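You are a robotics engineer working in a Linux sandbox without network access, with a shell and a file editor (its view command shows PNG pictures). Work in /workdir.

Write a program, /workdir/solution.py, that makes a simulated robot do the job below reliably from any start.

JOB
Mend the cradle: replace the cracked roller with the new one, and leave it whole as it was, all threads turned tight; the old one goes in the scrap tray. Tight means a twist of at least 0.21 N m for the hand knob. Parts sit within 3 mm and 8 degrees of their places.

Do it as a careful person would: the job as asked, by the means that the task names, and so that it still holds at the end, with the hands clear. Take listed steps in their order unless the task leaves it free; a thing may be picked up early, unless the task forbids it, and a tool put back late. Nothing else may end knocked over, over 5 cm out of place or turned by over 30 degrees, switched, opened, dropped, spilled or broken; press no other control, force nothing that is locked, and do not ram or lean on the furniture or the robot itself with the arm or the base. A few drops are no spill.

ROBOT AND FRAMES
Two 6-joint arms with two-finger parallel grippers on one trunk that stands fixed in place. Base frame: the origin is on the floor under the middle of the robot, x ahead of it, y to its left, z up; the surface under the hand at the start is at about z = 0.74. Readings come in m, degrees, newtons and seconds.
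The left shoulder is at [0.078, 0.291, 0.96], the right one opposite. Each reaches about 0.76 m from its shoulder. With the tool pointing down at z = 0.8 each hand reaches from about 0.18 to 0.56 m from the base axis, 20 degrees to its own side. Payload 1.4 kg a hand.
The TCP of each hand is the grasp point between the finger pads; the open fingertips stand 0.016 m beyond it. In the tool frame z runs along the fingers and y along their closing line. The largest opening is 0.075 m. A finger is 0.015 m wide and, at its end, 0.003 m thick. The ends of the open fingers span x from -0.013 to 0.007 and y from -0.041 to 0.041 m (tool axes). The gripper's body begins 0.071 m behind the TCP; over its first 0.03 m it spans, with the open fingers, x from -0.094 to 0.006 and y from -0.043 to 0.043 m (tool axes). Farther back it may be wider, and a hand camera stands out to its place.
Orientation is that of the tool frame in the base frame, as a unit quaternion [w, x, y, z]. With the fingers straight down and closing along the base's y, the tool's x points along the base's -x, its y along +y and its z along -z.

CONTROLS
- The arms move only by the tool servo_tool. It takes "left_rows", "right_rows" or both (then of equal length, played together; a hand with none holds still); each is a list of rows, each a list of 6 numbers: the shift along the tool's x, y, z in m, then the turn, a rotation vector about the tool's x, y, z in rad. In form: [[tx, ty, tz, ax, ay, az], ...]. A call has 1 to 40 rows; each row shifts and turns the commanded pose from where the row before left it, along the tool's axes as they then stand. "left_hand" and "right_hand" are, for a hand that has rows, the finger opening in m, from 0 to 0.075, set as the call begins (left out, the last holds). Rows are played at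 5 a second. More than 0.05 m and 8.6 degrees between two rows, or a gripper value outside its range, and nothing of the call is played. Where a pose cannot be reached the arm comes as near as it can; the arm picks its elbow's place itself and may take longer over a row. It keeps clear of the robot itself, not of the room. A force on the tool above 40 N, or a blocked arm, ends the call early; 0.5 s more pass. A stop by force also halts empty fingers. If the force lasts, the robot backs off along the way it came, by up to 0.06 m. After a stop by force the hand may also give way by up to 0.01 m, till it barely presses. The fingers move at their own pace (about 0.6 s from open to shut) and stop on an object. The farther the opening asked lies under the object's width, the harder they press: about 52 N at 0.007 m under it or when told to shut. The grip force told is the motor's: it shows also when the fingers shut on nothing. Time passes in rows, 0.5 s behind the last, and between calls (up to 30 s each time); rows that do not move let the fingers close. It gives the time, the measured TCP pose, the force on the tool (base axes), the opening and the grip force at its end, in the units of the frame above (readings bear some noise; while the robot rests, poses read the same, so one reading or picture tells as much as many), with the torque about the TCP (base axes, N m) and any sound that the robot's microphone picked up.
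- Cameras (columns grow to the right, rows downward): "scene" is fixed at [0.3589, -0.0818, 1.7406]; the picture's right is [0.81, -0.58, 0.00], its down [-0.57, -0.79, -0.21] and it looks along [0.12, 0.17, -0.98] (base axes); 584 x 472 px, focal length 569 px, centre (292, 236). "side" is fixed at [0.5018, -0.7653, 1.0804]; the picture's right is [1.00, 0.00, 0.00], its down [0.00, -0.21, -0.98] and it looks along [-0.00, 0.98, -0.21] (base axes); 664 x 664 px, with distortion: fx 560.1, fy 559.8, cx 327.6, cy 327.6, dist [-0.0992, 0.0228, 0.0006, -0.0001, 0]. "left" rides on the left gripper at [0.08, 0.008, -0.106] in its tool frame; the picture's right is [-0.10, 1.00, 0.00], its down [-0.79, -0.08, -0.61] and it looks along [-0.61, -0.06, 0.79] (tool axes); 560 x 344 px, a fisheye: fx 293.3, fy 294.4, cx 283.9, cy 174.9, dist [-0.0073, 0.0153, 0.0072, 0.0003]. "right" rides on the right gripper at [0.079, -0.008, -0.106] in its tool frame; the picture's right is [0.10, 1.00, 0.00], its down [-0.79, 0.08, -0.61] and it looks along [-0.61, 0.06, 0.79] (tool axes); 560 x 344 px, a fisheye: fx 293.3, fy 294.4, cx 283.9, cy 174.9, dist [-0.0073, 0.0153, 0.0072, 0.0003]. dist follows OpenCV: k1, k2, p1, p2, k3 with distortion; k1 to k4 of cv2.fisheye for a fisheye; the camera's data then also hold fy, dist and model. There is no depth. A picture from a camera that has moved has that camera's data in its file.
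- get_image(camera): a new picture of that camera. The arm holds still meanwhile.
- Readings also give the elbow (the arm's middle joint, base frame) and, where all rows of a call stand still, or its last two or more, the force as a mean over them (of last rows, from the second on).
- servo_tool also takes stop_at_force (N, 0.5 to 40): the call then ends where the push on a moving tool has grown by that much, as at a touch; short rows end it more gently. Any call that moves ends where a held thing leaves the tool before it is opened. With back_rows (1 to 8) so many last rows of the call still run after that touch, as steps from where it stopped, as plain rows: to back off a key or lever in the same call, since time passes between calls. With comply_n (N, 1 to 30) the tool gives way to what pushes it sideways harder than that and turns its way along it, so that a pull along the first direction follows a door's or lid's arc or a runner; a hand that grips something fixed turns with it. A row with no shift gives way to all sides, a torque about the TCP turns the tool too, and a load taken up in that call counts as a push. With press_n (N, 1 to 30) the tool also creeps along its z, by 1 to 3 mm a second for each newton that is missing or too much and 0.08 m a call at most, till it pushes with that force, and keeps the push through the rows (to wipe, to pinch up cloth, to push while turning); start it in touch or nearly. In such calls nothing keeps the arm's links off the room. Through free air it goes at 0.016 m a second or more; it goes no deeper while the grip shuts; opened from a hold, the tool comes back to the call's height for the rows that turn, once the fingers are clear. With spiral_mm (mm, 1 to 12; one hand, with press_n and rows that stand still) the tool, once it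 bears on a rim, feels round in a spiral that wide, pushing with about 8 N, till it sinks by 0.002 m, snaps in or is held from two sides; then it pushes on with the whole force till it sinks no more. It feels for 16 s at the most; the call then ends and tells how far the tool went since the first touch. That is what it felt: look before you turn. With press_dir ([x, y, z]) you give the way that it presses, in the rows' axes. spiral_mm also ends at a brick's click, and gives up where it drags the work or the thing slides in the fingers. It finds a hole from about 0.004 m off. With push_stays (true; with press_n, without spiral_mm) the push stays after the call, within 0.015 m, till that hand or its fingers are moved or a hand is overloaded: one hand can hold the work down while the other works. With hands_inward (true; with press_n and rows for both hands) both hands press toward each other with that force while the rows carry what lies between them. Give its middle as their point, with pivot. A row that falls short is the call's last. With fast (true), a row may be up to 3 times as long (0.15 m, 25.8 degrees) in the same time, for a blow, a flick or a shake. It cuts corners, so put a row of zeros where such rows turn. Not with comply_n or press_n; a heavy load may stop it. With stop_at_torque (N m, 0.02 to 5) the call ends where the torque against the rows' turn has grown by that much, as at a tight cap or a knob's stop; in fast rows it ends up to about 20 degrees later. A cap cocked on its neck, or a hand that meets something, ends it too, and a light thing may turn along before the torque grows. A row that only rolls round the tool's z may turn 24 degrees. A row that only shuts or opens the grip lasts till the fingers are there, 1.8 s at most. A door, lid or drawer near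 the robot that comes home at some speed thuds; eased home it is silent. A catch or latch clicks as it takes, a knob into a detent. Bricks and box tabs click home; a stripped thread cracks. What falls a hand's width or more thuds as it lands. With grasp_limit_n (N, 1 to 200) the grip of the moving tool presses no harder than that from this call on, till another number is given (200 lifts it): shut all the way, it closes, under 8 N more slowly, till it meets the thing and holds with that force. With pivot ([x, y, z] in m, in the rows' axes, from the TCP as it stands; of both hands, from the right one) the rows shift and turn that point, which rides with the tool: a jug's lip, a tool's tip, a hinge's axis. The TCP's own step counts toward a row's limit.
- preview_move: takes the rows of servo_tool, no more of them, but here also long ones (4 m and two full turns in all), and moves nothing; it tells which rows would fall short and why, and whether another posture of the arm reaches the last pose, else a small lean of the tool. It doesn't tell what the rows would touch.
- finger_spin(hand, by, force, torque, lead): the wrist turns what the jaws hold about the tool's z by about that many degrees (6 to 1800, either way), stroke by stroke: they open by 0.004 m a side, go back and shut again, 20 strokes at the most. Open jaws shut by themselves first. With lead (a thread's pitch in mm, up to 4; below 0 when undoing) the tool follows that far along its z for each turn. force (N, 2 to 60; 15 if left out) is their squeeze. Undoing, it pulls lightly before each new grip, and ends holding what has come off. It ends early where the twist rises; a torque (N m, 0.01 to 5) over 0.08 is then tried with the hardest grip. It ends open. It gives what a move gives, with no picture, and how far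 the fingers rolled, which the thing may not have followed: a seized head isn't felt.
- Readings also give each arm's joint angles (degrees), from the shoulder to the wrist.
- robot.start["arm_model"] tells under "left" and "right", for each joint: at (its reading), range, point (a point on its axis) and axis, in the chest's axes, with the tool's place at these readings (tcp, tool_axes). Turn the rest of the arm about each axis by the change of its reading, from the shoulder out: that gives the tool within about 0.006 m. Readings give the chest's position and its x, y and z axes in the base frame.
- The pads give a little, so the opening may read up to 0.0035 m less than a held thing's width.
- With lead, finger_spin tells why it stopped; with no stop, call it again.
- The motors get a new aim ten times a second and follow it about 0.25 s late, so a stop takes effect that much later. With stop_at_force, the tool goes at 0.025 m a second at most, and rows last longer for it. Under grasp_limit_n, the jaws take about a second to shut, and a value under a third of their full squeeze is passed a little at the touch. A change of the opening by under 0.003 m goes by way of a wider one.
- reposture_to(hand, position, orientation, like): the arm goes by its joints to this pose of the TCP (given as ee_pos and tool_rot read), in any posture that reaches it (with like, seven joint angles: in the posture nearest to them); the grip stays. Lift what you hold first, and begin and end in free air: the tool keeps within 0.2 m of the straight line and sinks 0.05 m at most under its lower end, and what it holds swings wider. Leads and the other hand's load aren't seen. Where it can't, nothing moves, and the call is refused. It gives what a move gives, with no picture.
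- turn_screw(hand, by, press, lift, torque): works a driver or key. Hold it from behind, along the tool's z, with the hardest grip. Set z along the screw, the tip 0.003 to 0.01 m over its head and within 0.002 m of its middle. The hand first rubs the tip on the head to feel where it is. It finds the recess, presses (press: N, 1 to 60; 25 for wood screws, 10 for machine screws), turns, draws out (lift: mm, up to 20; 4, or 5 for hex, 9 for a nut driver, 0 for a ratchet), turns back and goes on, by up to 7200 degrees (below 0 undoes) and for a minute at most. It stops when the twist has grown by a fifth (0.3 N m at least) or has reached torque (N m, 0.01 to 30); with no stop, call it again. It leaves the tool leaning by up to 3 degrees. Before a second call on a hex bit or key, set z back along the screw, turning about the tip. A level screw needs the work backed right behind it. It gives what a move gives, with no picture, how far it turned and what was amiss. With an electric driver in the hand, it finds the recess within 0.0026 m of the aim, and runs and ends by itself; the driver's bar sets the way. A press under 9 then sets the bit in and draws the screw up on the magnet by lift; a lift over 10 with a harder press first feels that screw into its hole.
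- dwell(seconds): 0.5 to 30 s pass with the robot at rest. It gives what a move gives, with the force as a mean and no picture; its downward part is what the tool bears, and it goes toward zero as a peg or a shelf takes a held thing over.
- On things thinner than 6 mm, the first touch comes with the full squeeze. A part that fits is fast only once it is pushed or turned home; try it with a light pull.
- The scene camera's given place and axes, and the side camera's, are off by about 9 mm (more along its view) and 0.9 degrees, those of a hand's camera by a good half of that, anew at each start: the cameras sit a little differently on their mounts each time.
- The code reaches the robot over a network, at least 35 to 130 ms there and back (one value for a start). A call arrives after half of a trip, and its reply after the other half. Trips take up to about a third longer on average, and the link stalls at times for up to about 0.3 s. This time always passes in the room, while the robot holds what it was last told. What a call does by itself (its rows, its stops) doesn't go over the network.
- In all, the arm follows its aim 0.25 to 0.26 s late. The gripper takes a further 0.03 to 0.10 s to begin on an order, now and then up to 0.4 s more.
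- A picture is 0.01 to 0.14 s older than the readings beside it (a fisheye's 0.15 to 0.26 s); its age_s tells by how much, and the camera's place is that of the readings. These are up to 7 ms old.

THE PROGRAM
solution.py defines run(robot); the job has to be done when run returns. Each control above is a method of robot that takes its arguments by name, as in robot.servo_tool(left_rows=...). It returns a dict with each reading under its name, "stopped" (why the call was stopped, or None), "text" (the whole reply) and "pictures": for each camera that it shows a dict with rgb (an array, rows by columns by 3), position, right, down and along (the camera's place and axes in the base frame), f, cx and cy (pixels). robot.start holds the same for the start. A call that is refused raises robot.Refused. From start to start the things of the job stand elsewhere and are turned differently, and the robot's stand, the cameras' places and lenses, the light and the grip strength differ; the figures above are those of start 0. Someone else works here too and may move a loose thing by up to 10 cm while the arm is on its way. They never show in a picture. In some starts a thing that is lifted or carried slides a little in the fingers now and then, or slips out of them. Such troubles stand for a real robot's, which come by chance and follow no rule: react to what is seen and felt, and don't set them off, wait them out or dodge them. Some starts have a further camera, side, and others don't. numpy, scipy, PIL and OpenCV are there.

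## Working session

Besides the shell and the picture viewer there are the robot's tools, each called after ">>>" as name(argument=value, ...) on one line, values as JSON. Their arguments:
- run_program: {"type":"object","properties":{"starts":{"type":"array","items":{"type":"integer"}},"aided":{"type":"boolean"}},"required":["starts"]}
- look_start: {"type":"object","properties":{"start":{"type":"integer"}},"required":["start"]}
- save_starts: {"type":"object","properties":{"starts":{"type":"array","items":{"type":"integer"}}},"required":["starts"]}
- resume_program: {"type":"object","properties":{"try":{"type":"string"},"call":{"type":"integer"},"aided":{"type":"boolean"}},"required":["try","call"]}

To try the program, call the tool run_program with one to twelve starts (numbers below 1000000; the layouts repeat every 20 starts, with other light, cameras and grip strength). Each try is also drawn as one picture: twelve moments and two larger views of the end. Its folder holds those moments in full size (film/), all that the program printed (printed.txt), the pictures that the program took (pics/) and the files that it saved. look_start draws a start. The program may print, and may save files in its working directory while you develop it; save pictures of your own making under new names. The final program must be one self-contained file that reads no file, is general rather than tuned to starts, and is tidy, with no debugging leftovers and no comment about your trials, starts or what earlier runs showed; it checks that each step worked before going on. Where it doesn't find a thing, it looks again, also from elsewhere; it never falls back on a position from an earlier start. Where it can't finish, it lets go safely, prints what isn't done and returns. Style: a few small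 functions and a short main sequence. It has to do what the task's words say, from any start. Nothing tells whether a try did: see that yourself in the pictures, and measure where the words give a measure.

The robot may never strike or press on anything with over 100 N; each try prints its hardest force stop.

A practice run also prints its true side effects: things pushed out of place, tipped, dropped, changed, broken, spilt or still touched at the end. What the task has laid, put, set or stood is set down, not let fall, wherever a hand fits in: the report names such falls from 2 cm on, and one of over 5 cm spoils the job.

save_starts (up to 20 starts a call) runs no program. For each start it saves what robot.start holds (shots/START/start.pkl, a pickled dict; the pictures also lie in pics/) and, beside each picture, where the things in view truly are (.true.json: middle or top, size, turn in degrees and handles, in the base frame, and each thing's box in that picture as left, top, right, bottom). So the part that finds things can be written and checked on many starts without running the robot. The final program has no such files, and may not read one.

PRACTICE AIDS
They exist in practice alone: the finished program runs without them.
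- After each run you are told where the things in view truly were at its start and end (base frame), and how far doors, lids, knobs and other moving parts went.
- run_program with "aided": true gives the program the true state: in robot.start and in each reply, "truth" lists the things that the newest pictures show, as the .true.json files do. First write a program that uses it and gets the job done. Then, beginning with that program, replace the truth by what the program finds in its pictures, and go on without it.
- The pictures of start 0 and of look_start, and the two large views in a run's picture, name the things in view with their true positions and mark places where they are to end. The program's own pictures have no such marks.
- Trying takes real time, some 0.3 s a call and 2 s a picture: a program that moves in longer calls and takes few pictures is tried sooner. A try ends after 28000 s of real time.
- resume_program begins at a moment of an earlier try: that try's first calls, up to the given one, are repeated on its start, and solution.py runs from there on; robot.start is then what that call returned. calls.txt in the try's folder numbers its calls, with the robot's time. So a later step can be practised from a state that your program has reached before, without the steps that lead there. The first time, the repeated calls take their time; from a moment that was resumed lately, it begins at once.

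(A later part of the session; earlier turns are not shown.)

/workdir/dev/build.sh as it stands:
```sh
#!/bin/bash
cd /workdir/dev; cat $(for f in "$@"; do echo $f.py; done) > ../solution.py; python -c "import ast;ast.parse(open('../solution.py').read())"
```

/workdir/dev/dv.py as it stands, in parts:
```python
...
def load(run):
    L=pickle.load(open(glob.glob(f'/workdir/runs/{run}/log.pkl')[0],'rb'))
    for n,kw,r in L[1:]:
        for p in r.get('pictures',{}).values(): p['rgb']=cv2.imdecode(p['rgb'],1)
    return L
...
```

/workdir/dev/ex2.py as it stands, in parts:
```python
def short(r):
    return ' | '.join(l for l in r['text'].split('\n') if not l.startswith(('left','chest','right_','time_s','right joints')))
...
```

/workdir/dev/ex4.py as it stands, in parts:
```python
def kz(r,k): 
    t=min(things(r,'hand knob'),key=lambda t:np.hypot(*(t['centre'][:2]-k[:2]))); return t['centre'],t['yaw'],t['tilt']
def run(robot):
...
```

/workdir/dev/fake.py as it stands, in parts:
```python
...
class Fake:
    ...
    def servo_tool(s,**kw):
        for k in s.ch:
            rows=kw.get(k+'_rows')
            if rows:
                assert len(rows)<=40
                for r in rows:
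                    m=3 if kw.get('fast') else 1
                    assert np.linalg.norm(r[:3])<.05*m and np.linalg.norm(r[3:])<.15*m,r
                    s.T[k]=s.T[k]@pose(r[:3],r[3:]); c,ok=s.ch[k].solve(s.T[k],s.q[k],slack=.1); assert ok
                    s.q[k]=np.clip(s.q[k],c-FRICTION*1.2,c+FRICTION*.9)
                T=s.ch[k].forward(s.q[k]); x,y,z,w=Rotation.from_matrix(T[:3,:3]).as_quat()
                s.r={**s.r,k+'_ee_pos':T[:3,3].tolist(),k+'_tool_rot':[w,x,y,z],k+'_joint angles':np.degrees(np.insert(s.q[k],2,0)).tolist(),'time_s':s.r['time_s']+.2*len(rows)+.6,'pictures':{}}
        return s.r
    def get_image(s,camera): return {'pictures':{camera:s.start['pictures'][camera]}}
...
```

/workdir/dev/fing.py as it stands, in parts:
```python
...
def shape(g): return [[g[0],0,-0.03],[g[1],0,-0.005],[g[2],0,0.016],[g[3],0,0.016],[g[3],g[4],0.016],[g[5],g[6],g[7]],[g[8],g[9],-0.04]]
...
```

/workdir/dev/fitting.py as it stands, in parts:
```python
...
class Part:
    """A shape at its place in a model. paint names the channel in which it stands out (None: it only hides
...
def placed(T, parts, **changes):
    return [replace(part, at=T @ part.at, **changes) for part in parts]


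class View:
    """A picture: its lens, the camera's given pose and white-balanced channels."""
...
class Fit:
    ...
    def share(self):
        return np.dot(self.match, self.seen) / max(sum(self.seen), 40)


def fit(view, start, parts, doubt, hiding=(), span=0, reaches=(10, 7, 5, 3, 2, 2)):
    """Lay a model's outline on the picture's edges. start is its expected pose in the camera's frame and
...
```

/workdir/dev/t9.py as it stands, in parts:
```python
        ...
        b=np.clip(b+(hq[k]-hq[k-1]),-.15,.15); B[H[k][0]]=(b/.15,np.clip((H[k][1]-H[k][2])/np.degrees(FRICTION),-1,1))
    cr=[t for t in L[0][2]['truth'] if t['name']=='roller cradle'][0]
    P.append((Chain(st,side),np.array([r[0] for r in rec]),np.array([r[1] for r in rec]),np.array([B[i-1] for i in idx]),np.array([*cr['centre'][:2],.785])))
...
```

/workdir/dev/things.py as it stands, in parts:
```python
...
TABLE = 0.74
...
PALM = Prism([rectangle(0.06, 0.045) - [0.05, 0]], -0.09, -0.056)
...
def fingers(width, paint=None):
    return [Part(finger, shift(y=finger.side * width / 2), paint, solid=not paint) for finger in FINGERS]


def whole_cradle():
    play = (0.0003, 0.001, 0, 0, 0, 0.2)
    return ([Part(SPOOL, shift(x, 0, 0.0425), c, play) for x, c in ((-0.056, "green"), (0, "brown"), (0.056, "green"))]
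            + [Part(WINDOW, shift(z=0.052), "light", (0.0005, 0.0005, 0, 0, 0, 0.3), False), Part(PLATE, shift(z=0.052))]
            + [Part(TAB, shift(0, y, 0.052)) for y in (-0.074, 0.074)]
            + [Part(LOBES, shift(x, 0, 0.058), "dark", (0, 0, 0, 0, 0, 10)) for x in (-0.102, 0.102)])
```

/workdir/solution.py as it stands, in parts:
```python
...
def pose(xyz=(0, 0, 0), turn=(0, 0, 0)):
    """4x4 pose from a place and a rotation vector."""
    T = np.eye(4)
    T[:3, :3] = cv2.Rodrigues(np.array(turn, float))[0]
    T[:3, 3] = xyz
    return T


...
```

View /workdir/v/a.png

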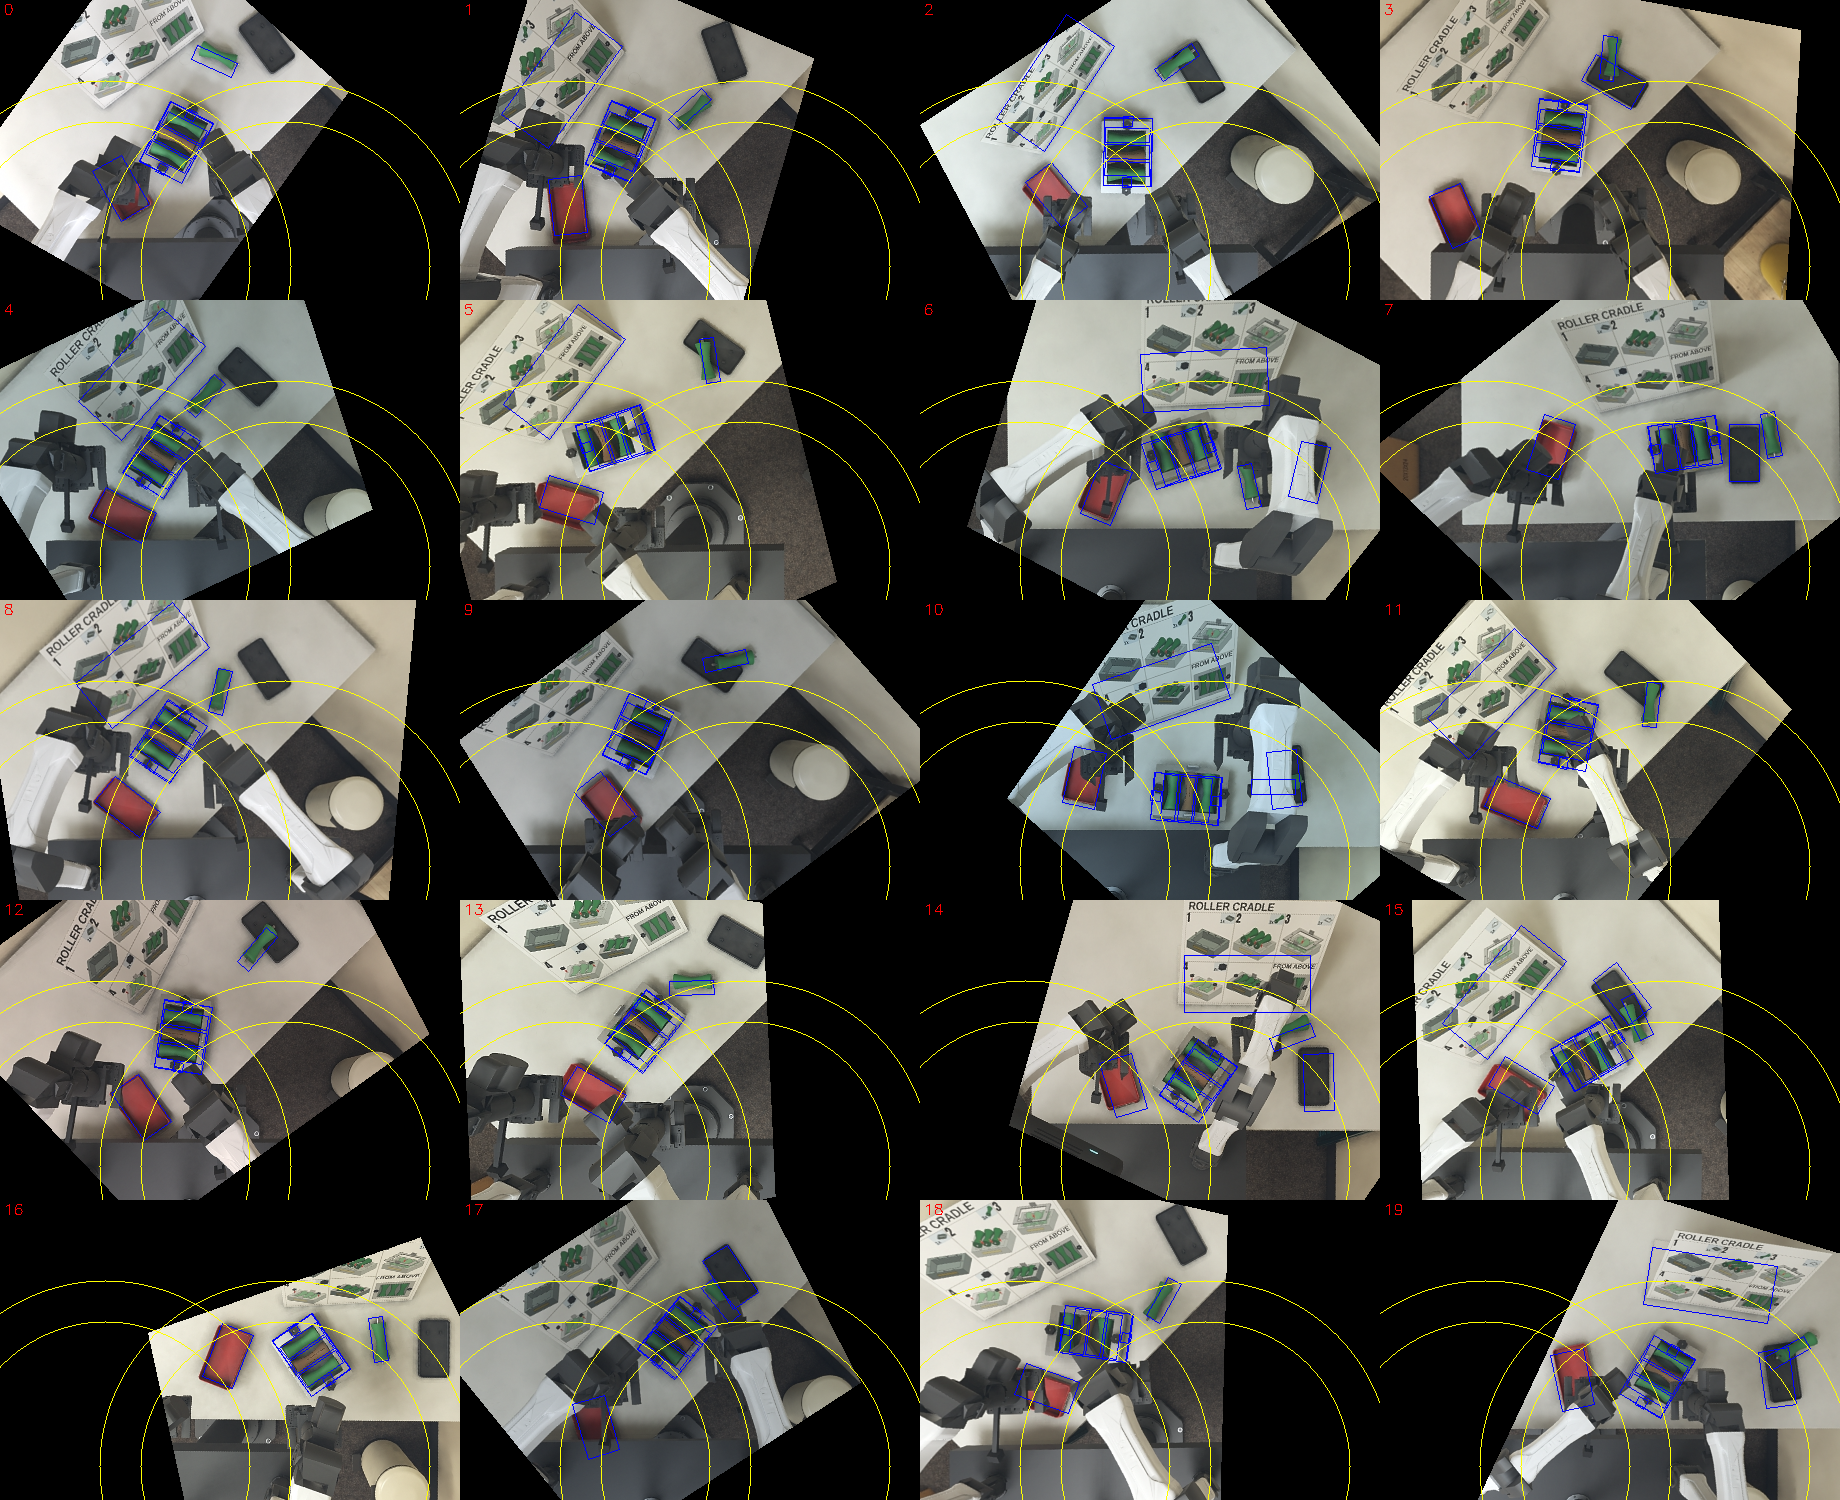

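```bash
cd /workdir/dev; cat > geo.py <<'E'

# ------------------------------------------------------------------ poses

def pose(xyz=(0, 0, 0), turn=(0, 0, 0)):
    """4x4 pose from a place and a rotation vector."""
    T = np.eye(4)
    T[:3, :3] = cv2.Rodrigues(np.array(turn, float))[0]
    T[:3, 3] = xyz
    return T


def shift(x=0.0, y=0.0, z=0.0):
    return pose((x, y, z))


def yawed(degrees):
    return pose(turn=(0, 0, np.radians(degrees)))


def pointing(towards, tilt=0.0, lean=0.0):
    """A tool that points down, tilted about its closing line towards a heading and leant sideways (degrees)."""
    return yawed(towards) @ pose(turn=np.radians([lean, -tilt, 0])) @ np.diag([-1.0, 1, -1, 1])


def inverse(T):
    return np.linalg.inv(T)


def rotvec(T):
    return Rotation.from_matrix(T[..., :3, :3].reshape(-1, 3, 3)).as_rotvec().reshape(T.shape[:-2] + (3,))


def apply(T, points):
    return np.asarray(points) @ np.swapaxes(T[..., :3, :3], -1, -2) + (T[:3, 3] if T.ndim == 2 else T[..., None, :3, 3])


def heading(vector):
    return np.degrees(np.arctan2(vector[..., 1], vector[..., 0]))


def unit(v):
    return v / np.maximum(np.linalg.norm(v, axis=-1, keepdims=True), 1e-12)


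def upright(T, z):
    """T stood level at the height z."""
    return shift(*T[:2, 3], z) @ yawed(heading(T[:, 1]) - 90)

E
cat > chain.py <<'E'

# ------------------------------------------------------------------ kinematics

JOINTS = [0, 1, 3, 4, 5, 6]


class Chain:
    """An arm's kinematics, for one posture or many at once."""

    def __init__(self, start, side):
        model, chest = start["arm_model"][side], np.array(start["chest position"])
        self.rest, self.limits = np.radians(model["at"])[JOINTS], np.radians(model["range"])[JOINTS].T + [[0.07], [-0.07]]
        self.limits[0, 2] = np.radians(23)     # short of the straight elbow
        self.axes, self.points = unit(np.array(model["axis"])[JOINTS]), np.array(model["point"])[JOINTS] + chest
        self.base, self.tool = np.eye(4), pose(model["tcp"] + chest, rotvec(np.array(model["tool_axes"]).T))
        self.twists = np.zeros((6, 4, 4))
        self.twists[:, :3, :3] = np.cross(np.eye(3), self.axes[:, None])
        self.twists[:, :3, 3] = np.cross(self.points, self.axes)

    def links(self, q):
        """The motion of each link from where it is in the model's posture."""
        angle = (q - self.rest)[..., None, None]
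        turns = np.eye(4) + np.sin(angle) * self.twists + (1 - np.cos(angle)) * (self.twists @ self.twists)
        return np.stack(list(accumulate(np.moveaxis(turns, -3, 0), np.matmul, initial=self.base))[1:], axis=-3)

    def forward(self, q):
        return self.links(q)[..., 5, :, :] @ self.tool

    def azimuth(self, T):
        return heading(T[..., :3, 3] - self.points[0])

    def linearise(self, T, q, point=np.eye(4)):
        """What a point of the tool is short of the pose T, as a shift and a turn, and each joint's effect on it."""
        links = self.links(q)
        now = links[..., 5, :, :] @ self.tool @ point
        axes, points = (np.einsum("...jab,jb->...ja", links[..., :3, :3], v) for v in (self.axes, self.points))
        rates = np.concatenate([np.cross(axes, now[..., None, :3, 3] - points - links[..., :3, 3]), axes], axis=-1)
        return np.concatenate([(T - now)[..., :3, 3], rotvec(T @ inverse(now))], axis=-1), rates

    def solve(self, T, q=None, beyond=0.0):
        """The postures that come nearest to the tool poses T, and whether they reach them. Out of reach, the
        orientation gives way first."""
        if q is None:
            q = np.radians([0, 40, 80, 50, 90, 0] + np.multiply.outer(self.azimuth(T), np.eye(6)[0] * self.axes[0, 2]))
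        low, high = self.limits + [[-beyond], [beyond]]
        weight = np.repeat([1, 0.05], 3)
        for _ in range(14):
            miss, rates = (x * weight for x in self.linearise(T, q))
            if abs(miss).max() < 1e-6:
                break
            for _ in range(2):
                step = np.linalg.solve(rates @ np.swapaxes(rates, -1, -2) + 2e-6 * np.eye(6), rates @ miss[..., None])[..., 0]
                rates = rates * ~((q <= low) & (step < 0) | (q >= high) & (step > 0))[..., None]
            q = np.clip(q + step / np.maximum(1, abs(step).max(-1, keepdims=True) / 0.5), low, high)
        return q, abs(miss).max(-1) < 2e-4

E
cat > arm.py <<'E'

# ------------------------------------------------------------------ moving a soft arm

LEAD = np.radians([0.38, 1.4, 1.1, 1.3, 1.05, 0.65])        # how far a joint's command must be ahead to move it
BACKLASH = np.radians([0.22, 0.11, 0.06, 0.14, 0.15, 0.08])  # how far a joint then trails its own reading
OPEN = 0.075


class Arm:
    """An arm whose joints trail their command and read a few degrees off. `told` is the arm as it reads and
    `true` the arm as its camera shows it to be; `aim` is the commanded posture and `q` the one that is read."""

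    def __init__(self, robot, side):
        self.robot, self.side = robot, side
        self.told, self.true = Chain(robot.start, side), Chain(robot.start, side)
        self.read(robot.start)
        self.aim, self.opening, self.mount, self.load = self.q, OPEN, None, None

    def read(self, reply):
        w, x, y, z = reply[self.side + "_tool_rot"]
        self.reading = pose(reply[self.side + "_ee_pos"], Rotation.from_quat([x, y, z, w]).as_rotvec())
        self.q = self.told.solve(self.reading, np.radians(reply[self.side + "_joint angles"])[JOINTS], beyond=1)[0]
        self.width, self.stopped = reply[self.side + "_gripper_width"], reply.get("stopped")
        self.torque = np.array(reply[self.side + "_wrist_torque"])

    @property
    def posture(self):
        return self.q - BACKLASH * np.clip((self.aim - self.q) / LEAD, -1, 1)

    @property
    def tool(self):
        return self.true.forward(self.posture)

    def rows(self, before, after, pace):
        for count in range(1, 400):
            poses = self.told.forward(np.linspace(before, after, count + 1))
            steps = inverse(poses[:-1]) @ poses[1:]
            rows = np.c_[steps[:, :3, 3], rotvec(steps)]
            if (np.linalg.norm(rows.reshape(-1, 2, 3), axis=2) < [0.04, np.radians(pace)]).all():
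                return rows.round(7).tolist()

    def play(self, aims, opening=None, pace=8.0, **options):
        """Command these postures in turn, at up to pace degrees a row; False if a call was cut short."""
        rows = [row for before, aim in zip([self.aim, *aims], aims) for row in self.rows(before, aim, pace)]
        if opening is not None:
            self.opening = options[self.side + "_hand"] = opening
        if pace > 8.5:
            options["fast"] = True
        for first in range(0, len(rows), 40):
            self.read(self.robot.servo_tool(**{self.side + "_rows": rows[first:first + 40]}, **options))
            if self.stopped:
                self.aim = self.q
                return False
        self.aim = aims[-1]
        return True

    def follow(self, postures, free=True, **options):
        """Go through these postures with each joint's command ahead by its friction, and ease into the last.
        In free air, whatever the joints then trail by is put down to friction."""
        path = [self.posture, *postures]
        path[-1:] = [path[-1] + (path[-2] - path[-1]) * rest for rest in (0.4, 0.1, 0)]
        slack, q = self.aim - self.q, self.q
        aims = [self.aim] * ("opening" in options)
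        for index, (before, after) in enumerate(zip(path, path[1:])):
            slack = np.clip(slack + 30 * (after - before), -LEAD, LEAD)
            aims += [posture + slack * (1 + BACKLASH / LEAD) for posture in (before, after)[index > 0:]]
        done = self.play(aims, **options)
        if done and free:
            asked = aims[-1] - slack - q
            stuck = (abs(slack) == LEAD) & (abs(asked) > 0.001) & ((self.q - q) * asked < 0.2 * asked ** 2)
            self.aim = self.q + slack * np.where(stuck, 0.8, 1)
        return done

    def postures(self, poses):
        return self.true.solve(np.array(poses), np.tile(self.q, (len(poses), 1)), beyond=0.03)[0]

    def line(self, T, step=0.012):
        """The postures on a straight line to the tool pose T."""
        start = self.tool
        way, turn = T[:3, 3] - start[:3, 3], rotvec(inverse(start) @ T)
        count = int(max(np.linalg.norm(way) / step, np.linalg.norm(turn) / 0.1)) + 1
        return self.postures([shift(*way * s) @ start @ pose(turn=turn * s) for s in np.arange(1, count + 1) / count])

    def trim(self, T, point=np.eye(4), weight=(1, 1, 0.5, 0.02, 0.02, 0.03), within=0.001, tries=4):
        """Bring a point of the tool to the pose T, sparing the joints that move by jerks. weight tells how
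        much a miss counts along and about each axis."""
        for attempt in range(tries + 1):
            miss, rates = (x * weight for x in self.true.linearise(T, self.posture, point))
            if np.linalg.norm(miss) < within or attempt == tries:
                return np.linalg.norm(miss) < within
            spare = np.diag([0.04, 0.04, 0.06, 0.01, 0.01, 0.003]) ** 2
            self.follow([self.posture + 0.9 * np.linalg.solve(rates @ rates.T + spare, rates @ miss)])

    def grip(self, opening):
        self.play([self.aim] * 2, opening)

E
sed -i 's/slack=1/beyond=1/g; s/slack=\.1/beyond=.1/' dv.py fake.py; sed -i 's/c-FRICTION\*1.2,c+FRICTION\*.9/c-LEAD*1.3,c+LEAD*1.0/' fake.py
cat > rec.py <<'E'

import pickle, glob, os
np.set_printoptions(precision=2, suppress=True, linewidth=200)
REPLAY = None
class Rec:
    def __init__(s, robot):
        s.robot = robot; s.start = robot.start; s.Refused = robot.Refused; s.notes = []; s.truth = {}; s.t = 0; s.n = 0; s.old = []
        if REPLAY:
            s.old = pickle.load(open(f"/workdir/runs/{REPLAY[0]}/log.pkl", "rb"))[:REPLAY[1] + 1]; s.start = s.old[0][2]
        s.log = [("start", {}, s.start)]
        s.take(s.start)
    def take(s, r):
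        s.t = r.get("time_s", s.t)
        if "truth" in r: s.truth = r["truth"]
        if "left_ee_pos" in r: s.last = r
    def __getattr__(s, name):
        def call(**kw):
            s.n += 1
            if s.n < len(s.old):
                n0, kw0, r2 = s.old[s.n]; assert n0 == name, f"replay differs at {s.n}: {n0} {name}"
                s.log.append(s.old[s.n]); r = dict(r2)
                if r.get("pictures"): r["pictures"] = {c: {**p, "rgb": cv2.imdecode(p["rgb"], 1)} for c, p in r["pictures"].items()}
                s.take(r); return r
            r = getattr(s.robot, name)(**kw); s.take(r)
            r2 = dict(r)
            if r.get("pictures"):
                r2["pictures"] = {c: {**p, "rgb": cv2.imencode(".png", p["rgb"], [cv2.IMWRITE_PNG_COMPRESSION, 1])[1]} for c, p in r["pictures"].items()}
            s.log.append((name, kw, r2))
            if r.get("stopped"): s.say("STOP", r["stopped"])
            return r
        return call
    def say(s, *a):
        s.notes.append(f"[{s.n} {s.t:.0f}s] " + " ".join(str(x) for x in a))
    def dump(s):
        pickle.dump(s.log, open("log.pkl", "wb")); open("notes.txt", "w").write("\n".join(s.notes) + "\n")
def things(R, name): return [t for t in R.truth if t["name"] == name]
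def err(A, B): return np.r_[(A[:3, 3] - B[:3, 3]) * 1000, np.degrees(rotvec(A @ inverse(B)))]
def run(robot):
    global say
    R = Rec(robot); say = R.say
    try: job(R)
    except Exception:
        import traceback; R.say(traceback.format_exc()); print(traceback.format_exc()[-600:])
    R.dump()
E
cat > eye.py <<'E'

# ------------------------------------------------------------------ seeing with a hand's camera

def picture(robot, camera):
    return robot.get_image(camera=camera)["pictures"][camera]


def hand_parts(arm):
    """What the hand hides of its own picture, in the camera's frame."""
    return placed(arm.mount, fingers(arm.width) + [Part(PALM, np.eye(4))])


def find_mount(arm, pictures):
    """The tool's pose in its camera's frame, from the fingers: they alone stay dark in all the pictures."""
    view = View({**pictures[-1], "rgb": np.max([p["rgb"] for p in pictures], axis=0)})
    doubt = (0.005, 0.005, 0.005, 0.35, 0.35, 0.35)
    return fit(view, inverse(view.pose) @ arm.reading, fingers(arm.width, "dark"), doubt, span=18).pose


def fit_joints(arm, postures, tools):
    """Set the joints' offsets and the arm's base so that these postures give the tool poses that were seen;
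    returns the worst miss that is left."""
    scale = np.r_[[0.05] * 6, 0.01, 0.01, 0.003]

    def misses(x):
        arm.true.rest, arm.true.base = arm.told.rest + (x * scale)[:6], shift(*(x * scale)[6:])
        return arm.true.linearise(np.array(tools), np.array(postures))[0] / np.repeat([0.0007, 0.004], 3)

    best = optimize.least_squares(lambda x: np.r_[misses(x).ravel(), x], np.zeros(9), loss="soft_l1", f_scale=2)
    return abs(misses(best.x)).max()

E
cat > ex8.py <<'E'

def park(arm):
    g = 1 if arm.side == "left" else -1
    T = arm.tool.copy(); T[2, 3] = 1.0
    q0 = arm.true.solve(T, arm.q)[0]
    az = 80 * g
    q1 = arm.told.solve(shift(*arm.told.points[0, :2], 1.02) @ yawed(az) @ shift(0.22) @ pointing(0))[0]
    arm.follow([q0, q1])
def cradle_truth(R):
    c = things(R, "roller cradle")[0]; return shift(*c["centre"][:2], TABLE) @ yawed(c["yaw"])
def calibrate(R, a, W):
    shots = []
    for x, d, extra, yaw, lean in ((0, .13, 5, 0, 0), (.06, .11, 0, 45, 0), (0, .10, 0, 0, -15), (-.05, .09, 10, -70, 0), (0, .10, 25, 0, 15), (-.05, .08, 10, 70, 0)):
        at = W @ shift(x, 0, 0.06); at = shift(*at[:3, 3])
        for tilt in range(0, 60, 3):
            T = at @ pointing(a.true.azimuth(at), tilt + extra, lean) @ yawed(yaw) @ shift(z=-d)
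            T[2, 3] = max(T[2, 3], 0.89)
            q, ok = a.true.solve(T)
            if ok and q[2] > 0.5: break
        a.follow([q] if shots else [a.true.solve(shift(z=0.06) @ T, q)[0], q]); a.play([a.aim] * 2)
        shots.append((a.posture, picture(R, a.side)))
    a.mount = find_mount(a, [p for q, p in shots])
    fits = [fit(View(p), a.mount @ inverse(a.told.forward(q)) @ W, whole_cradle(), (.02, .02, .02, 5, 5, 5), hand_parts(a), span=45) for q, p in shots]
    worst = fit_joints(a, [q for q, p in shots], [W @ inverse(f.pose) @ a.mount for f in fits])
    say("calib", a.side, np.array([f.share() for f in fits]), round(worst, 1), np.degrees(a.true.rest - a.told.rest), a.true.base[:3, 3] * 1000)
def look(R, a, W, parts, doubt=(.004, .004, .002, .5, .5, 1.5), span=15):
    v = View(picture(R, a.side)); cam = a.tool @ inverse(a.mount)
    f = fit(v, inverse(cam) @ W, parts, doubt, hand_parts(a), span=span)
    return cam @ f.pose, f
def knob_grasp(towards, tilt): return shift(z=0.0125) @ pointing(towards, tilt) @ shift(0.001, 0, -0.008)
def stroke_plan(a, K):
    az = a.true.azimuth(K); best = None
    for tilt in range(0, 46, 5):
        H = az + np.arange(-120, 121, 5)
        q, ok = a.true.solve(np.array([K @ knob_grasp(h, tilt) for h in H])); ok &= (q[:, 2] > np.radians(30)) & (abs(q[:, 3]) < np.radians(80))
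        lab, n = ndimage.label(ok)
        if not ok[24]: continue
        run = H[lab == lab[24]]; span = min(180, (np.ptp(run) // 60) * 60)
        if span and (best is None or span > best[0]): best = span, tilt, run.mean()
    return best
def arc(a, K, tilt, h0, h1, rise=0, step=15):
    n = int(abs(h1 - h0) / step) + 1; q = a.q; out = []
    for s in np.arange(1, n + 1) / n:
        q = a.true.solve(shift(z=rise * s) @ K @ knob_grasp(h0 + (h1 - h0) * s, tilt), q, beyond=0.03)[0]; out.append(q)
    return out
def over(a, T, z=0.90):
    up = a.tool.copy(); up[2, 3] = max(z, up[2, 3]); T2 = T.copy(); T2[2, 3] = max(z, T[2, 3])
    q, ok = a.true.solve(T); q2 = a.true.solve(T2, q)[0]
    a.follow([*a.line(up, 0.025), q2, q])
def knob_truth(R, K):
    k = min(things(R, "hand knob"), key=lambda k: np.hypot(*(k["centre"][:2] - K[:2, 3]))); return k
def undo(R, a, W, x):
    K = shift(*apply(W, [x, 0, 0.058])); span, tilt, mid = stroke_plan(a, K); h0, h1 = mid - span / 2, mid + span / 2
    say("knob", x, "r", np.hypot(*(K[:2, 3] - a.true.points[0, :2])).round(3), span, tilt, mid)
    a.grip(0.05); over(a, K @ knob_grasp(mid, tilt) @ shift(z=-0.05))
    parts = whole_cradle()
    W, f = look(R, a, W, parts); say("look", round(f.share(), 2), err(W, cradle_truth(R)))
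    K = shift(*apply(W, [x, 0, 0.058]))
    a.follow(a.line(K @ knob_grasp(mid, tilt) @ shift(z=-0.02))); a.trim(K @ knob_grasp(mid, tilt) @ shift(z=-0.02), within=0.002)
    W, f = look(R, a, W, parts); say("look", round(f.share(), 2), err(W, cradle_truth(R)))
    K = shift(*apply(W, [x, 0, 0.058]))
    a.follow(a.line(K @ knob_grasp(mid, tilt), 0.006)); say("down", err(a.tool, K @ knob_grasp(mid, tilt)))
    a.follow(arc(a, K, tilt, mid, h0), pace=20)
    turned = 0; bias = np.zeros(3)
    while turned < 8.5 * 360:
        G = K @ knob_grasp(h0, tilt); e0 = err(a.tool, G); n = R.n; bias -= 0.6 * e0[:3] / 1000
        a.trim(G, within=0.002); e1 = err(a.tool, G); n = R.n - n
        rise = 0.00125 * span / 360
        a.follow(arc(a, K, tilt, h0, h1, rise), free=False, opening=0.0, pace=20); turned += span
        if turned < 6.2 * 360: K = shift(z=rise) @ K
        k = knob_truth(R, K); e2 = err(a.tool, K @ knob_grasp(h1, tilt))
        say(" ", turned, "start", e0[:3], n, e1[:3], "end", e2, "w", a.width, "knob", k["centre"][2], k["yaw"], "cradle", err(cradle_truth(R), W0)[[0, 1, 5]])
        if turned >= 5.5 * 360:
            z = a.tool[2, 3]; a.follow(a.line(shift(z=0.008) @ a.tool, 0.004), free=False)
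            say("   pull", round((a.tool[2, 3] - z) * 1000, 1), knob_truth(R, K)["centre"][2], things(R, "roller cradle")[0]["tilt"])
            if a.tool[2, 3] - z > 0.004: break
            a.follow(a.line(K @ knob_grasp(h1, tilt), 0.004), free=False)
        a.follow(arc(a, shift(*bias) @ K, tilt, h1, h0), opening=0.05, pace=20)
    a.follow(a.line(shift(z=0.03) @ a.tool, 0.006)); picture(R, a.side)
    return W, tilt, mid
def put_down(R, a, T):
    over(a, shift(z=0.02) @ T, 0.86); a.trim(shift(z=0.012) @ T, within=0.002); picture(R, a.side)
    a.follow(a.line(shift(z=-0.003) @ T, 0.004), free=False); say("down", err(a.tool, T))
def job(R):
    global W0
    arms = {s: Arm(R, s) for s in ("left", "right")}
    for a in arms.values(): park(a)
    picture(R, "scene"); W = W0 = cradle_truth(R)
    a = min(arms.values(), key=lambda a: max(np.hypot(*(apply(W, [x, 0, 0])[:2] - a.true.points[0, :2])) for x in (-.102, .102)))
    calibrate(R, a, W)
    for x in (0.102, -0.102):
        W, tilt, mid = undo(R, a, W, x)
        S = shift(*apply(W0, [x * 0.3, -0.12, 0]))
        put_down(R, a, S @ knob_grasp(a.true.azimuth(S), tilt)); a.grip(0.05); a.follow(a.line(a.tool @ shift(z=-0.06))); picture(R, a.side)
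        say("laid", knob_truth(R, S))
    say("file", os.path.exists("/workdir/runs/004_start6/log.pkl"), os.getcwd())
E
./build.sh head geo chain arm shapes fitting things eye rec ex8; timeout 500 python fake.py 6 | cut -c1-220 | head -30
```

```text
[21 34s] calib right [0.1  0.1  0.14 0.13 0.18 0.78] 100.0 [ 0.7  -3.91  6.98 -3.03 -0.73 -0.25] [-27.57  14.17 -16.54]
[21 34s] knob 0.102 r 0.4 180 0 -5.093791502524047
[24 38s] look 0.01 [-1.48  1.04  0.23 -0.04 -0.04 -0.28]
[27 41s] look 0.0 [-1.48  1.04  0.23 -0.04 -0.04 -0.28]
[28 43s] down [ 0.    0.39 -0.02  0.17 -0.01  0.13]
[30 49s]   180 start [-0.72  1.39 -2.46] 0 [-0.72  1.39 -2.46] end [-0.08 -0.56 -0.48  0.02  0.06 -0.31] w 0.0752 knob 0.806 -72.0 cradle [0. 0. 0.]
[32 57s]   360 start [ 0.44 -0.79  1.5 ] 0 [ 0.44 -0.79  1.5 ] end [-0.09 -0.6  -0.5   0.01  0.06 -0.31] w 0.0752 knob 0.806 -72.0 cradle [0. 0. 0.]
[34 65s]   540 start [ 0.17 -0.36  0.57] 0 [ 0.17 -0.36  0.57] end [-0.09 -0.6  -0.5   0.01  0.06 -0.31] w 0.0752 knob 0.806 -72.0 cradle [0. 0. 0.]
[36 73s]   720 start [ 0.07 -0.14  0.23] 0 [ 0.07 -0.14  0.23] end [-0.09 -0.6  -0.5   0.01  0.06 -0.31] w 0.0752 knob 0.806 -72.0 cradle [0. 0. 0.]
[38 81s]   900 start [ 0.03 -0.06  0.09] 0 [ 0.03 -0.06  0.09] end [-0.09 -0.6  -0.5   0.01  0.06 -0.31] w 0.0752 knob 0.806 -72.0 cradle [0. 0. 0.]
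[40 89s]   1080 start [ 0.01 -0.02  0.04] 0 [ 0.01 -0.02  0.04] end [-0.09 -0.6  -0.5   0.01  0.06 -0.31] w 0.0752 knob 0.806 -72.0 cradle [0. 0. 0.]
[42 97s]   1260 start [ 0.   -0.01  0.01] 0 [ 0.   -0.01  0.01] end [-0.09 -0.6  -0.5   0.01  0.06 -0.31] w 0.0752 knob 0.806 -72.0 cradle [0. 0. 0.]
[44 105s]   1440 start [ 0.   -0.    0.01] 0 [ 0.   -0.    0.01] end [-0.09 -0.6  -0.5   0.01  0.06 -0.31] w 0.0752 knob 0.806 -72.0 cradle [0. 0. 0.]
[46 113s]   1620 start [ 0. -0.  0.] 0 [ 0. -0.  0.] end [-0.09 -0.6  -0.5   0.01  0.06 -0.31] w 0.0752 knob 0.806 -72.0 cradle [0. 0. 0.]
[48 121s]   1800 start [ 0. -0.  0.] 0 [ 0. -0.  0.] end [-0.09 -0.6  -0.5   0.01  0.06 -0.31] w 0.0752 knob 0.806 -72.0 cradle [0. 0. 0.]
[50 129s]   1980 start [0. 0. 0.] 0 [0. 0. 0.] end [-0.09 -0.6  -0.5   0.01  0.06 -0.31] w 0.0752 knob 0.806 -72.0 cradle [0. 0. 0.]
[51 131s]    pull 6.1 0.806 0
[57 141s] down [-0.02 -0.09 -3.07  0.01 -0.   -0.01]
[60 144s] laid {'name': 'hand knob', 'centre': [0.459, -0.318, 0.806], 'size': [0.032, 0.032, 0.016], 'yaw': -72.0, 'tilt': 0, 'foot_top_z': [0.798, 0.814], 'box': [97, 213, 118, 234]}
[60 144s] knob -0.102 r 0.38 180 0 25.325406416605944
[63 149s] look 0.04 [-4.76  8.65  1.04 -0.1  -0.11  1.49]
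[65 150s] look 0.05 [-4.42  6.66  0.76 -0.1  -0.11  1.29]
[66 152s] down [-0.43  0.81 -0.01  0.01  0.   -0.08]
[68 159s]   180 start [-0.81 -0.29 -2.33] 0 [-0.81 -0.29 -2.33] end [ 0.22 -0.42 -0.31 -0.01  0.04 -0.31] w 0.0752 knob 0.806 -72.0 cradle [0. 0. 0.]
[70 167s]   360 start [0.49 0.19 1.41] 0 [0.49 0.19 1.41] end [ 0.22 -0.44 -0.32 -0.01  0.04 -0.31] w 0.0752 knob 0.806 -72.0 cradle [0. 0. 0.]
[72 175s]   540 start [0.2  0.06 0.55] 0 [0.2  0.06 0.55] end [ 0.22 -0.44 -0.32 -0.01  0.04 -0.31] w 0.0752 knob 0.806 -72.0 cradle [0. 0. 0.]
[74 183s]   720 start [0.08 0.03 0.22] 0 [0.08 0.03 0.22] end [ 0.22 -0.44 -0.32 -0.01  0.04 -0.31] w 0.0752 knob 0.806 -72.0 cradle [0. 0. 0.]
[76 191s]   900 start [0.03 0.01 0.09] 0 [0.03 0.01 0.09] end [ 0.22 -0.44 -0.32 -0.01  0.04 -0.31] w 0.0752 knob 0.806 -72.0 cradle [0. 0. 0.]
[78 199s]   1080 start [0.01 0.   0.04] 0 [0.01 0.   0.04] end [ 0.22 -0.44 -0.32 -0.01  0.04 -0.31] w 0.0752 knob 0.806 -72.0 cradle [0. 0. 0.]
[80 207s]   1260 start [0.   0.   0.01] 0 [0.   0.   0.01] end [ 0.22 -0.44 -0.32 -0.01  0.04 -0.31] w 0.0752 knob 0.806 -72.0 cradle [0. 0. 0.]
```

```bash
cd /workdir/dev; sed -i 's/S = shift(\*apply(W0, \[x \* 0.3, -0.12, 0\]))/S = shift(*apply(W0, [x * 0.3, -0.12, 0] if W0[1, 3] < -0.15 else [x * 0.3 - 0.07, 0.12, 0]))/' ex8.py; ./build.sh head geo chain arm shapes fitting things eye rec ex8
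```

```text
(no output)
```

>>> run_program(starts=[6,19,11,2], aided=true)

```text
start 6: the program ran to its end; ended at 351 s after 140 calls; force stops 5, the hardest at 43 N; side effects: none; picture: runs/009_start6/film.png
truly, at the start (base frame, m): roller cradle middle [0.428, -0.221, 0.775], turned -72.0 degrees; roller middle [0.41, -0.168, 0.782], turned -72.0 degrees; roller middle [0.329, -0.448, 0.764], turned 102.0 degrees; roller middle [0.445, -0.274, 0.782], turned -72.0 degrees; keeper frame middle [0.428, -0.221, 0.807], turned -72.0 degrees; hand knob middle [0.396, -0.124, 0.806], turned -72.0 degrees; hand knob middle [0.459, -0.318, 0.806], turned -72.0 degrees; cracked roller middle [0.428, -0.221, 0.782], turned -72.0 degrees; turn scrap top [0.307, 0.029, 0.744], turned -112.0 degrees; scrap tray middle [0.307, 0.029, 0.757], turned -112.0 degrees; spares tray middle [0.376, -0.648, 0.746], turned -103.0 degrees; roller leaflet middle [0.683, -0.301, 0.873], turned -87.0 degrees
truly, at the end (base frame, m): roller cradle middle [0.428, -0.221, 0.775], turned -72.0 degrees; roller middle [0.41, -0.167, 0.782], turned -72.0 degrees; roller middle [0.329, -0.448, 0.764], turned 102.0 degrees; roller middle [0.445, -0.274, 0.782], turned -72.0 degrees; keeper frame middle [0.428, -0.221, 0.807], turned -72.0 degrees; hand knob middle [0.297, -0.232, 0.748], turned -7.0 degrees; hand knob middle [0.321, -0.299, 0.748], turned 28.0 degrees; cracked roller middle [0.428, -0.22, 0.782], turned -72.0 degrees; turn scrap top [0.307, 0.029, 0.744], turned -112.0 degrees; scrap tray middle [0.307, 0.029, 0.757], turned -112.0 degrees; roller leaflet middle [0.683, -0.301, 0.873], turned -87.0 degrees; spares tray middle [0.376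, -0.648, 0.746], turned -103.0 degrees

start 19: the program ran to its end; ended at 391 s after 163 calls; force stops 2, the hardest at 43 N; side effects: none; picture: runs/009_start19/film.png
truly, at the start (base frame, m): roller cradle middle [0.361, -0.275, 0.775], turned -31.0 degrees; roller middle [0.314, -0.246, 0.782], turned -31.0 degrees; roller middle [0.439, -0.707, 0.767], turned -151.0 degrees; roller middle [0.409, -0.304, 0.782], turned -31.0 degrees; keeper frame middle [0.361, -0.275, 0.807], turned -31.0 degrees; hand knob middle [0.274, -0.222, 0.806], turned -31.0 degrees; hand knob middle [0.448, -0.328, 0.806], turned -31.0 degrees; cracked roller middle [0.361, -0.275, 0.782], turned -31.0 degrees; turn scrap top [0.35, 0.007, 0.744], turned -78.0 degrees; scrap tray middle [0.35, 0.007, 0.757], turned -78.0 degrees; roller leaflet middle [0.665, -0.451, 0.873], turned -99.0 degrees; spares tray middle [0.356, -0.674, 0.746], turned -82.0 degrees
truly, at the end (base frame, m): roller cradle middle [0.362, -0.275, 0.775], turned -31.0 degrees; roller middle [0.315, -0.246, 0.782], turned -31.0 degrees; roller middle [0.439, -0.707, 0.767], turned -151.0 degrees; roller middle [0.41, -0.304, 0.782], turned -31.0 degrees; keeper frame middle [0.362, -0.274, 0.807], turned -31.0 degrees; hand knob middle [0.248, -0.358, 0.748], turned -29.0 degrees; hand knob middle [0.324, -0.396, 0.748], turned -12.0 degrees; cracked roller middle [0.362, -0.275, 0.782], turned -31.0 degrees; turn scrap top [0.35, 0.007, 0.744], turned -78.0 degrees; spares tray middle [0.356, -0.674, 0.746], turned -82.0 degrees; scrap tray middle [0.35, 0.007, 0.757], turned -78.0 degrees; roller leaflet middle [0.665, -0.451, 0.873], turned -99.0 degrees

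start 11: the program ran to its end; ended at 644 s after 307 calls; force stops 1, the hardest at 40 N; side effects: none; picture: runs/009_start11/film.png
truly, at the start (base frame, m): roller cradle middle [0.505, 0.021, 0.775], turned -11.0 degrees; roller middle [0.45, 0.032, 0.782], turned -11.0 degrees; roller middle [0.6, -0.257, 0.767], turned 83.0 degrees; roller middle [0.56, 0.011, 0.782], turned -11.0 degrees; keeper frame middle [0.505, 0.021, 0.807], turned -11.0 degrees; hand knob middle [0.405, 0.04, 0.806], turned -11.0 degrees; hand knob middle [0.605, 0.002, 0.806], turned -11.0 degrees; cracked roller middle [0.505, 0.021, 0.782], turned -11.0 degrees; turn scrap top [0.275, 0.192, 0.744], turned -23.0 degrees; scrap tray middle [0.275, 0.192, 0.757], turned -23.0 degrees; roller leaflet middle [0.638, 0.278, 0.873], turned -44.0 degrees
truly, at the end (base frame, m): roller cradle middle [0.505, 0.022, 0.775], turned -11.0 degrees; roller middle [0.449, 0.032, 0.782], turned -11.0 degrees; roller middle [0.6, -0.257, 0.767], turned 83.0 degrees; roller middle [0.559, 0.011, 0.782], turned -11.0 degrees; keeper frame middle [0.506, 0.021, 0.807], turned -11.0 degrees; hand knob middle [0.432, 0.156, 0.748], turned 81.0 degrees; hand knob middle [0.583, 0.011, 0.801], turned 9.0 degrees; cracked roller middle [0.504, 0.022, 0.782], turned -11.0 degrees; turn scrap top [0.275, 0.192, 0.744], turned -23.0 degrees; scrap tray middle [0.275, 0.192, 0.757], turned -23.0 degrees; roller leaflet middle [0.638, 0.278, 0.873], turned -44.0 degrees

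start 2: the program ran to its end; ended at 462 s after 210 calls; force stops 0; side effects: none; picture: runs/009_start2/film.png
truly, at the start (base frame, m): roller cradle middle [0.443, -0.042, 0.775], turned -1.0 degrees; roller middle [0.387, -0.041, 0.782], turned -1.0 degrees; roller middle [0.742, -0.207, 0.767], turned -145.0 degrees; roller middle [0.499, -0.043, 0.782], turned -1.0 degrees; keeper frame middle [0.443, -0.042, 0.807], turned -1.0 degrees; hand knob middle [0.341, -0.04, 0.806], turned -1.0 degrees; hand knob middle [0.545, -0.044, 0.806], turned -1.0 degrees; cracked roller middle [0.443, -0.042, 0.782], turned -1.0 degrees; turn scrap top [0.301, 0.195, 0.744], turned -51.0 degrees; scrap tray middle [0.301, 0.195, 0.757], turned -51.0 degrees; roller leaflet middle [0.674, 0.199, 0.873], turned -34.0 degrees
truly, at the end (base frame, m): roller cradle middle [0.475, 0.021, 0.775], turned -46.0 degrees; roller middle [0.437, 0.062, 0.782], turned -46.0 degrees; roller middle [0.742, -0.207, 0.767], turned -145.0 degrees; roller middle [0.514, -0.018, 0.782], turned 134.0 degrees; keeper frame middle [0.474, 0.021, 0.807], turned -46.0 degrees; hand knob middle [0.404, 0.094, 0.806], turned -48.0 degrees; hand knob middle [0.437, 0.089, 0.799], turned 84.0 degrees; cracked roller middle [0.474, 0.021, 0.782], turned -46.0 degrees; turn scrap top [0.301, 0.195, 0.744], turned -51.0 degrees; scrap tray middle [0.301, 0.195, 0.757], turned -51.0 degrees; roller leaflet middle [0.674, 0.199, 0.873], turned -34.0 degrees
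```

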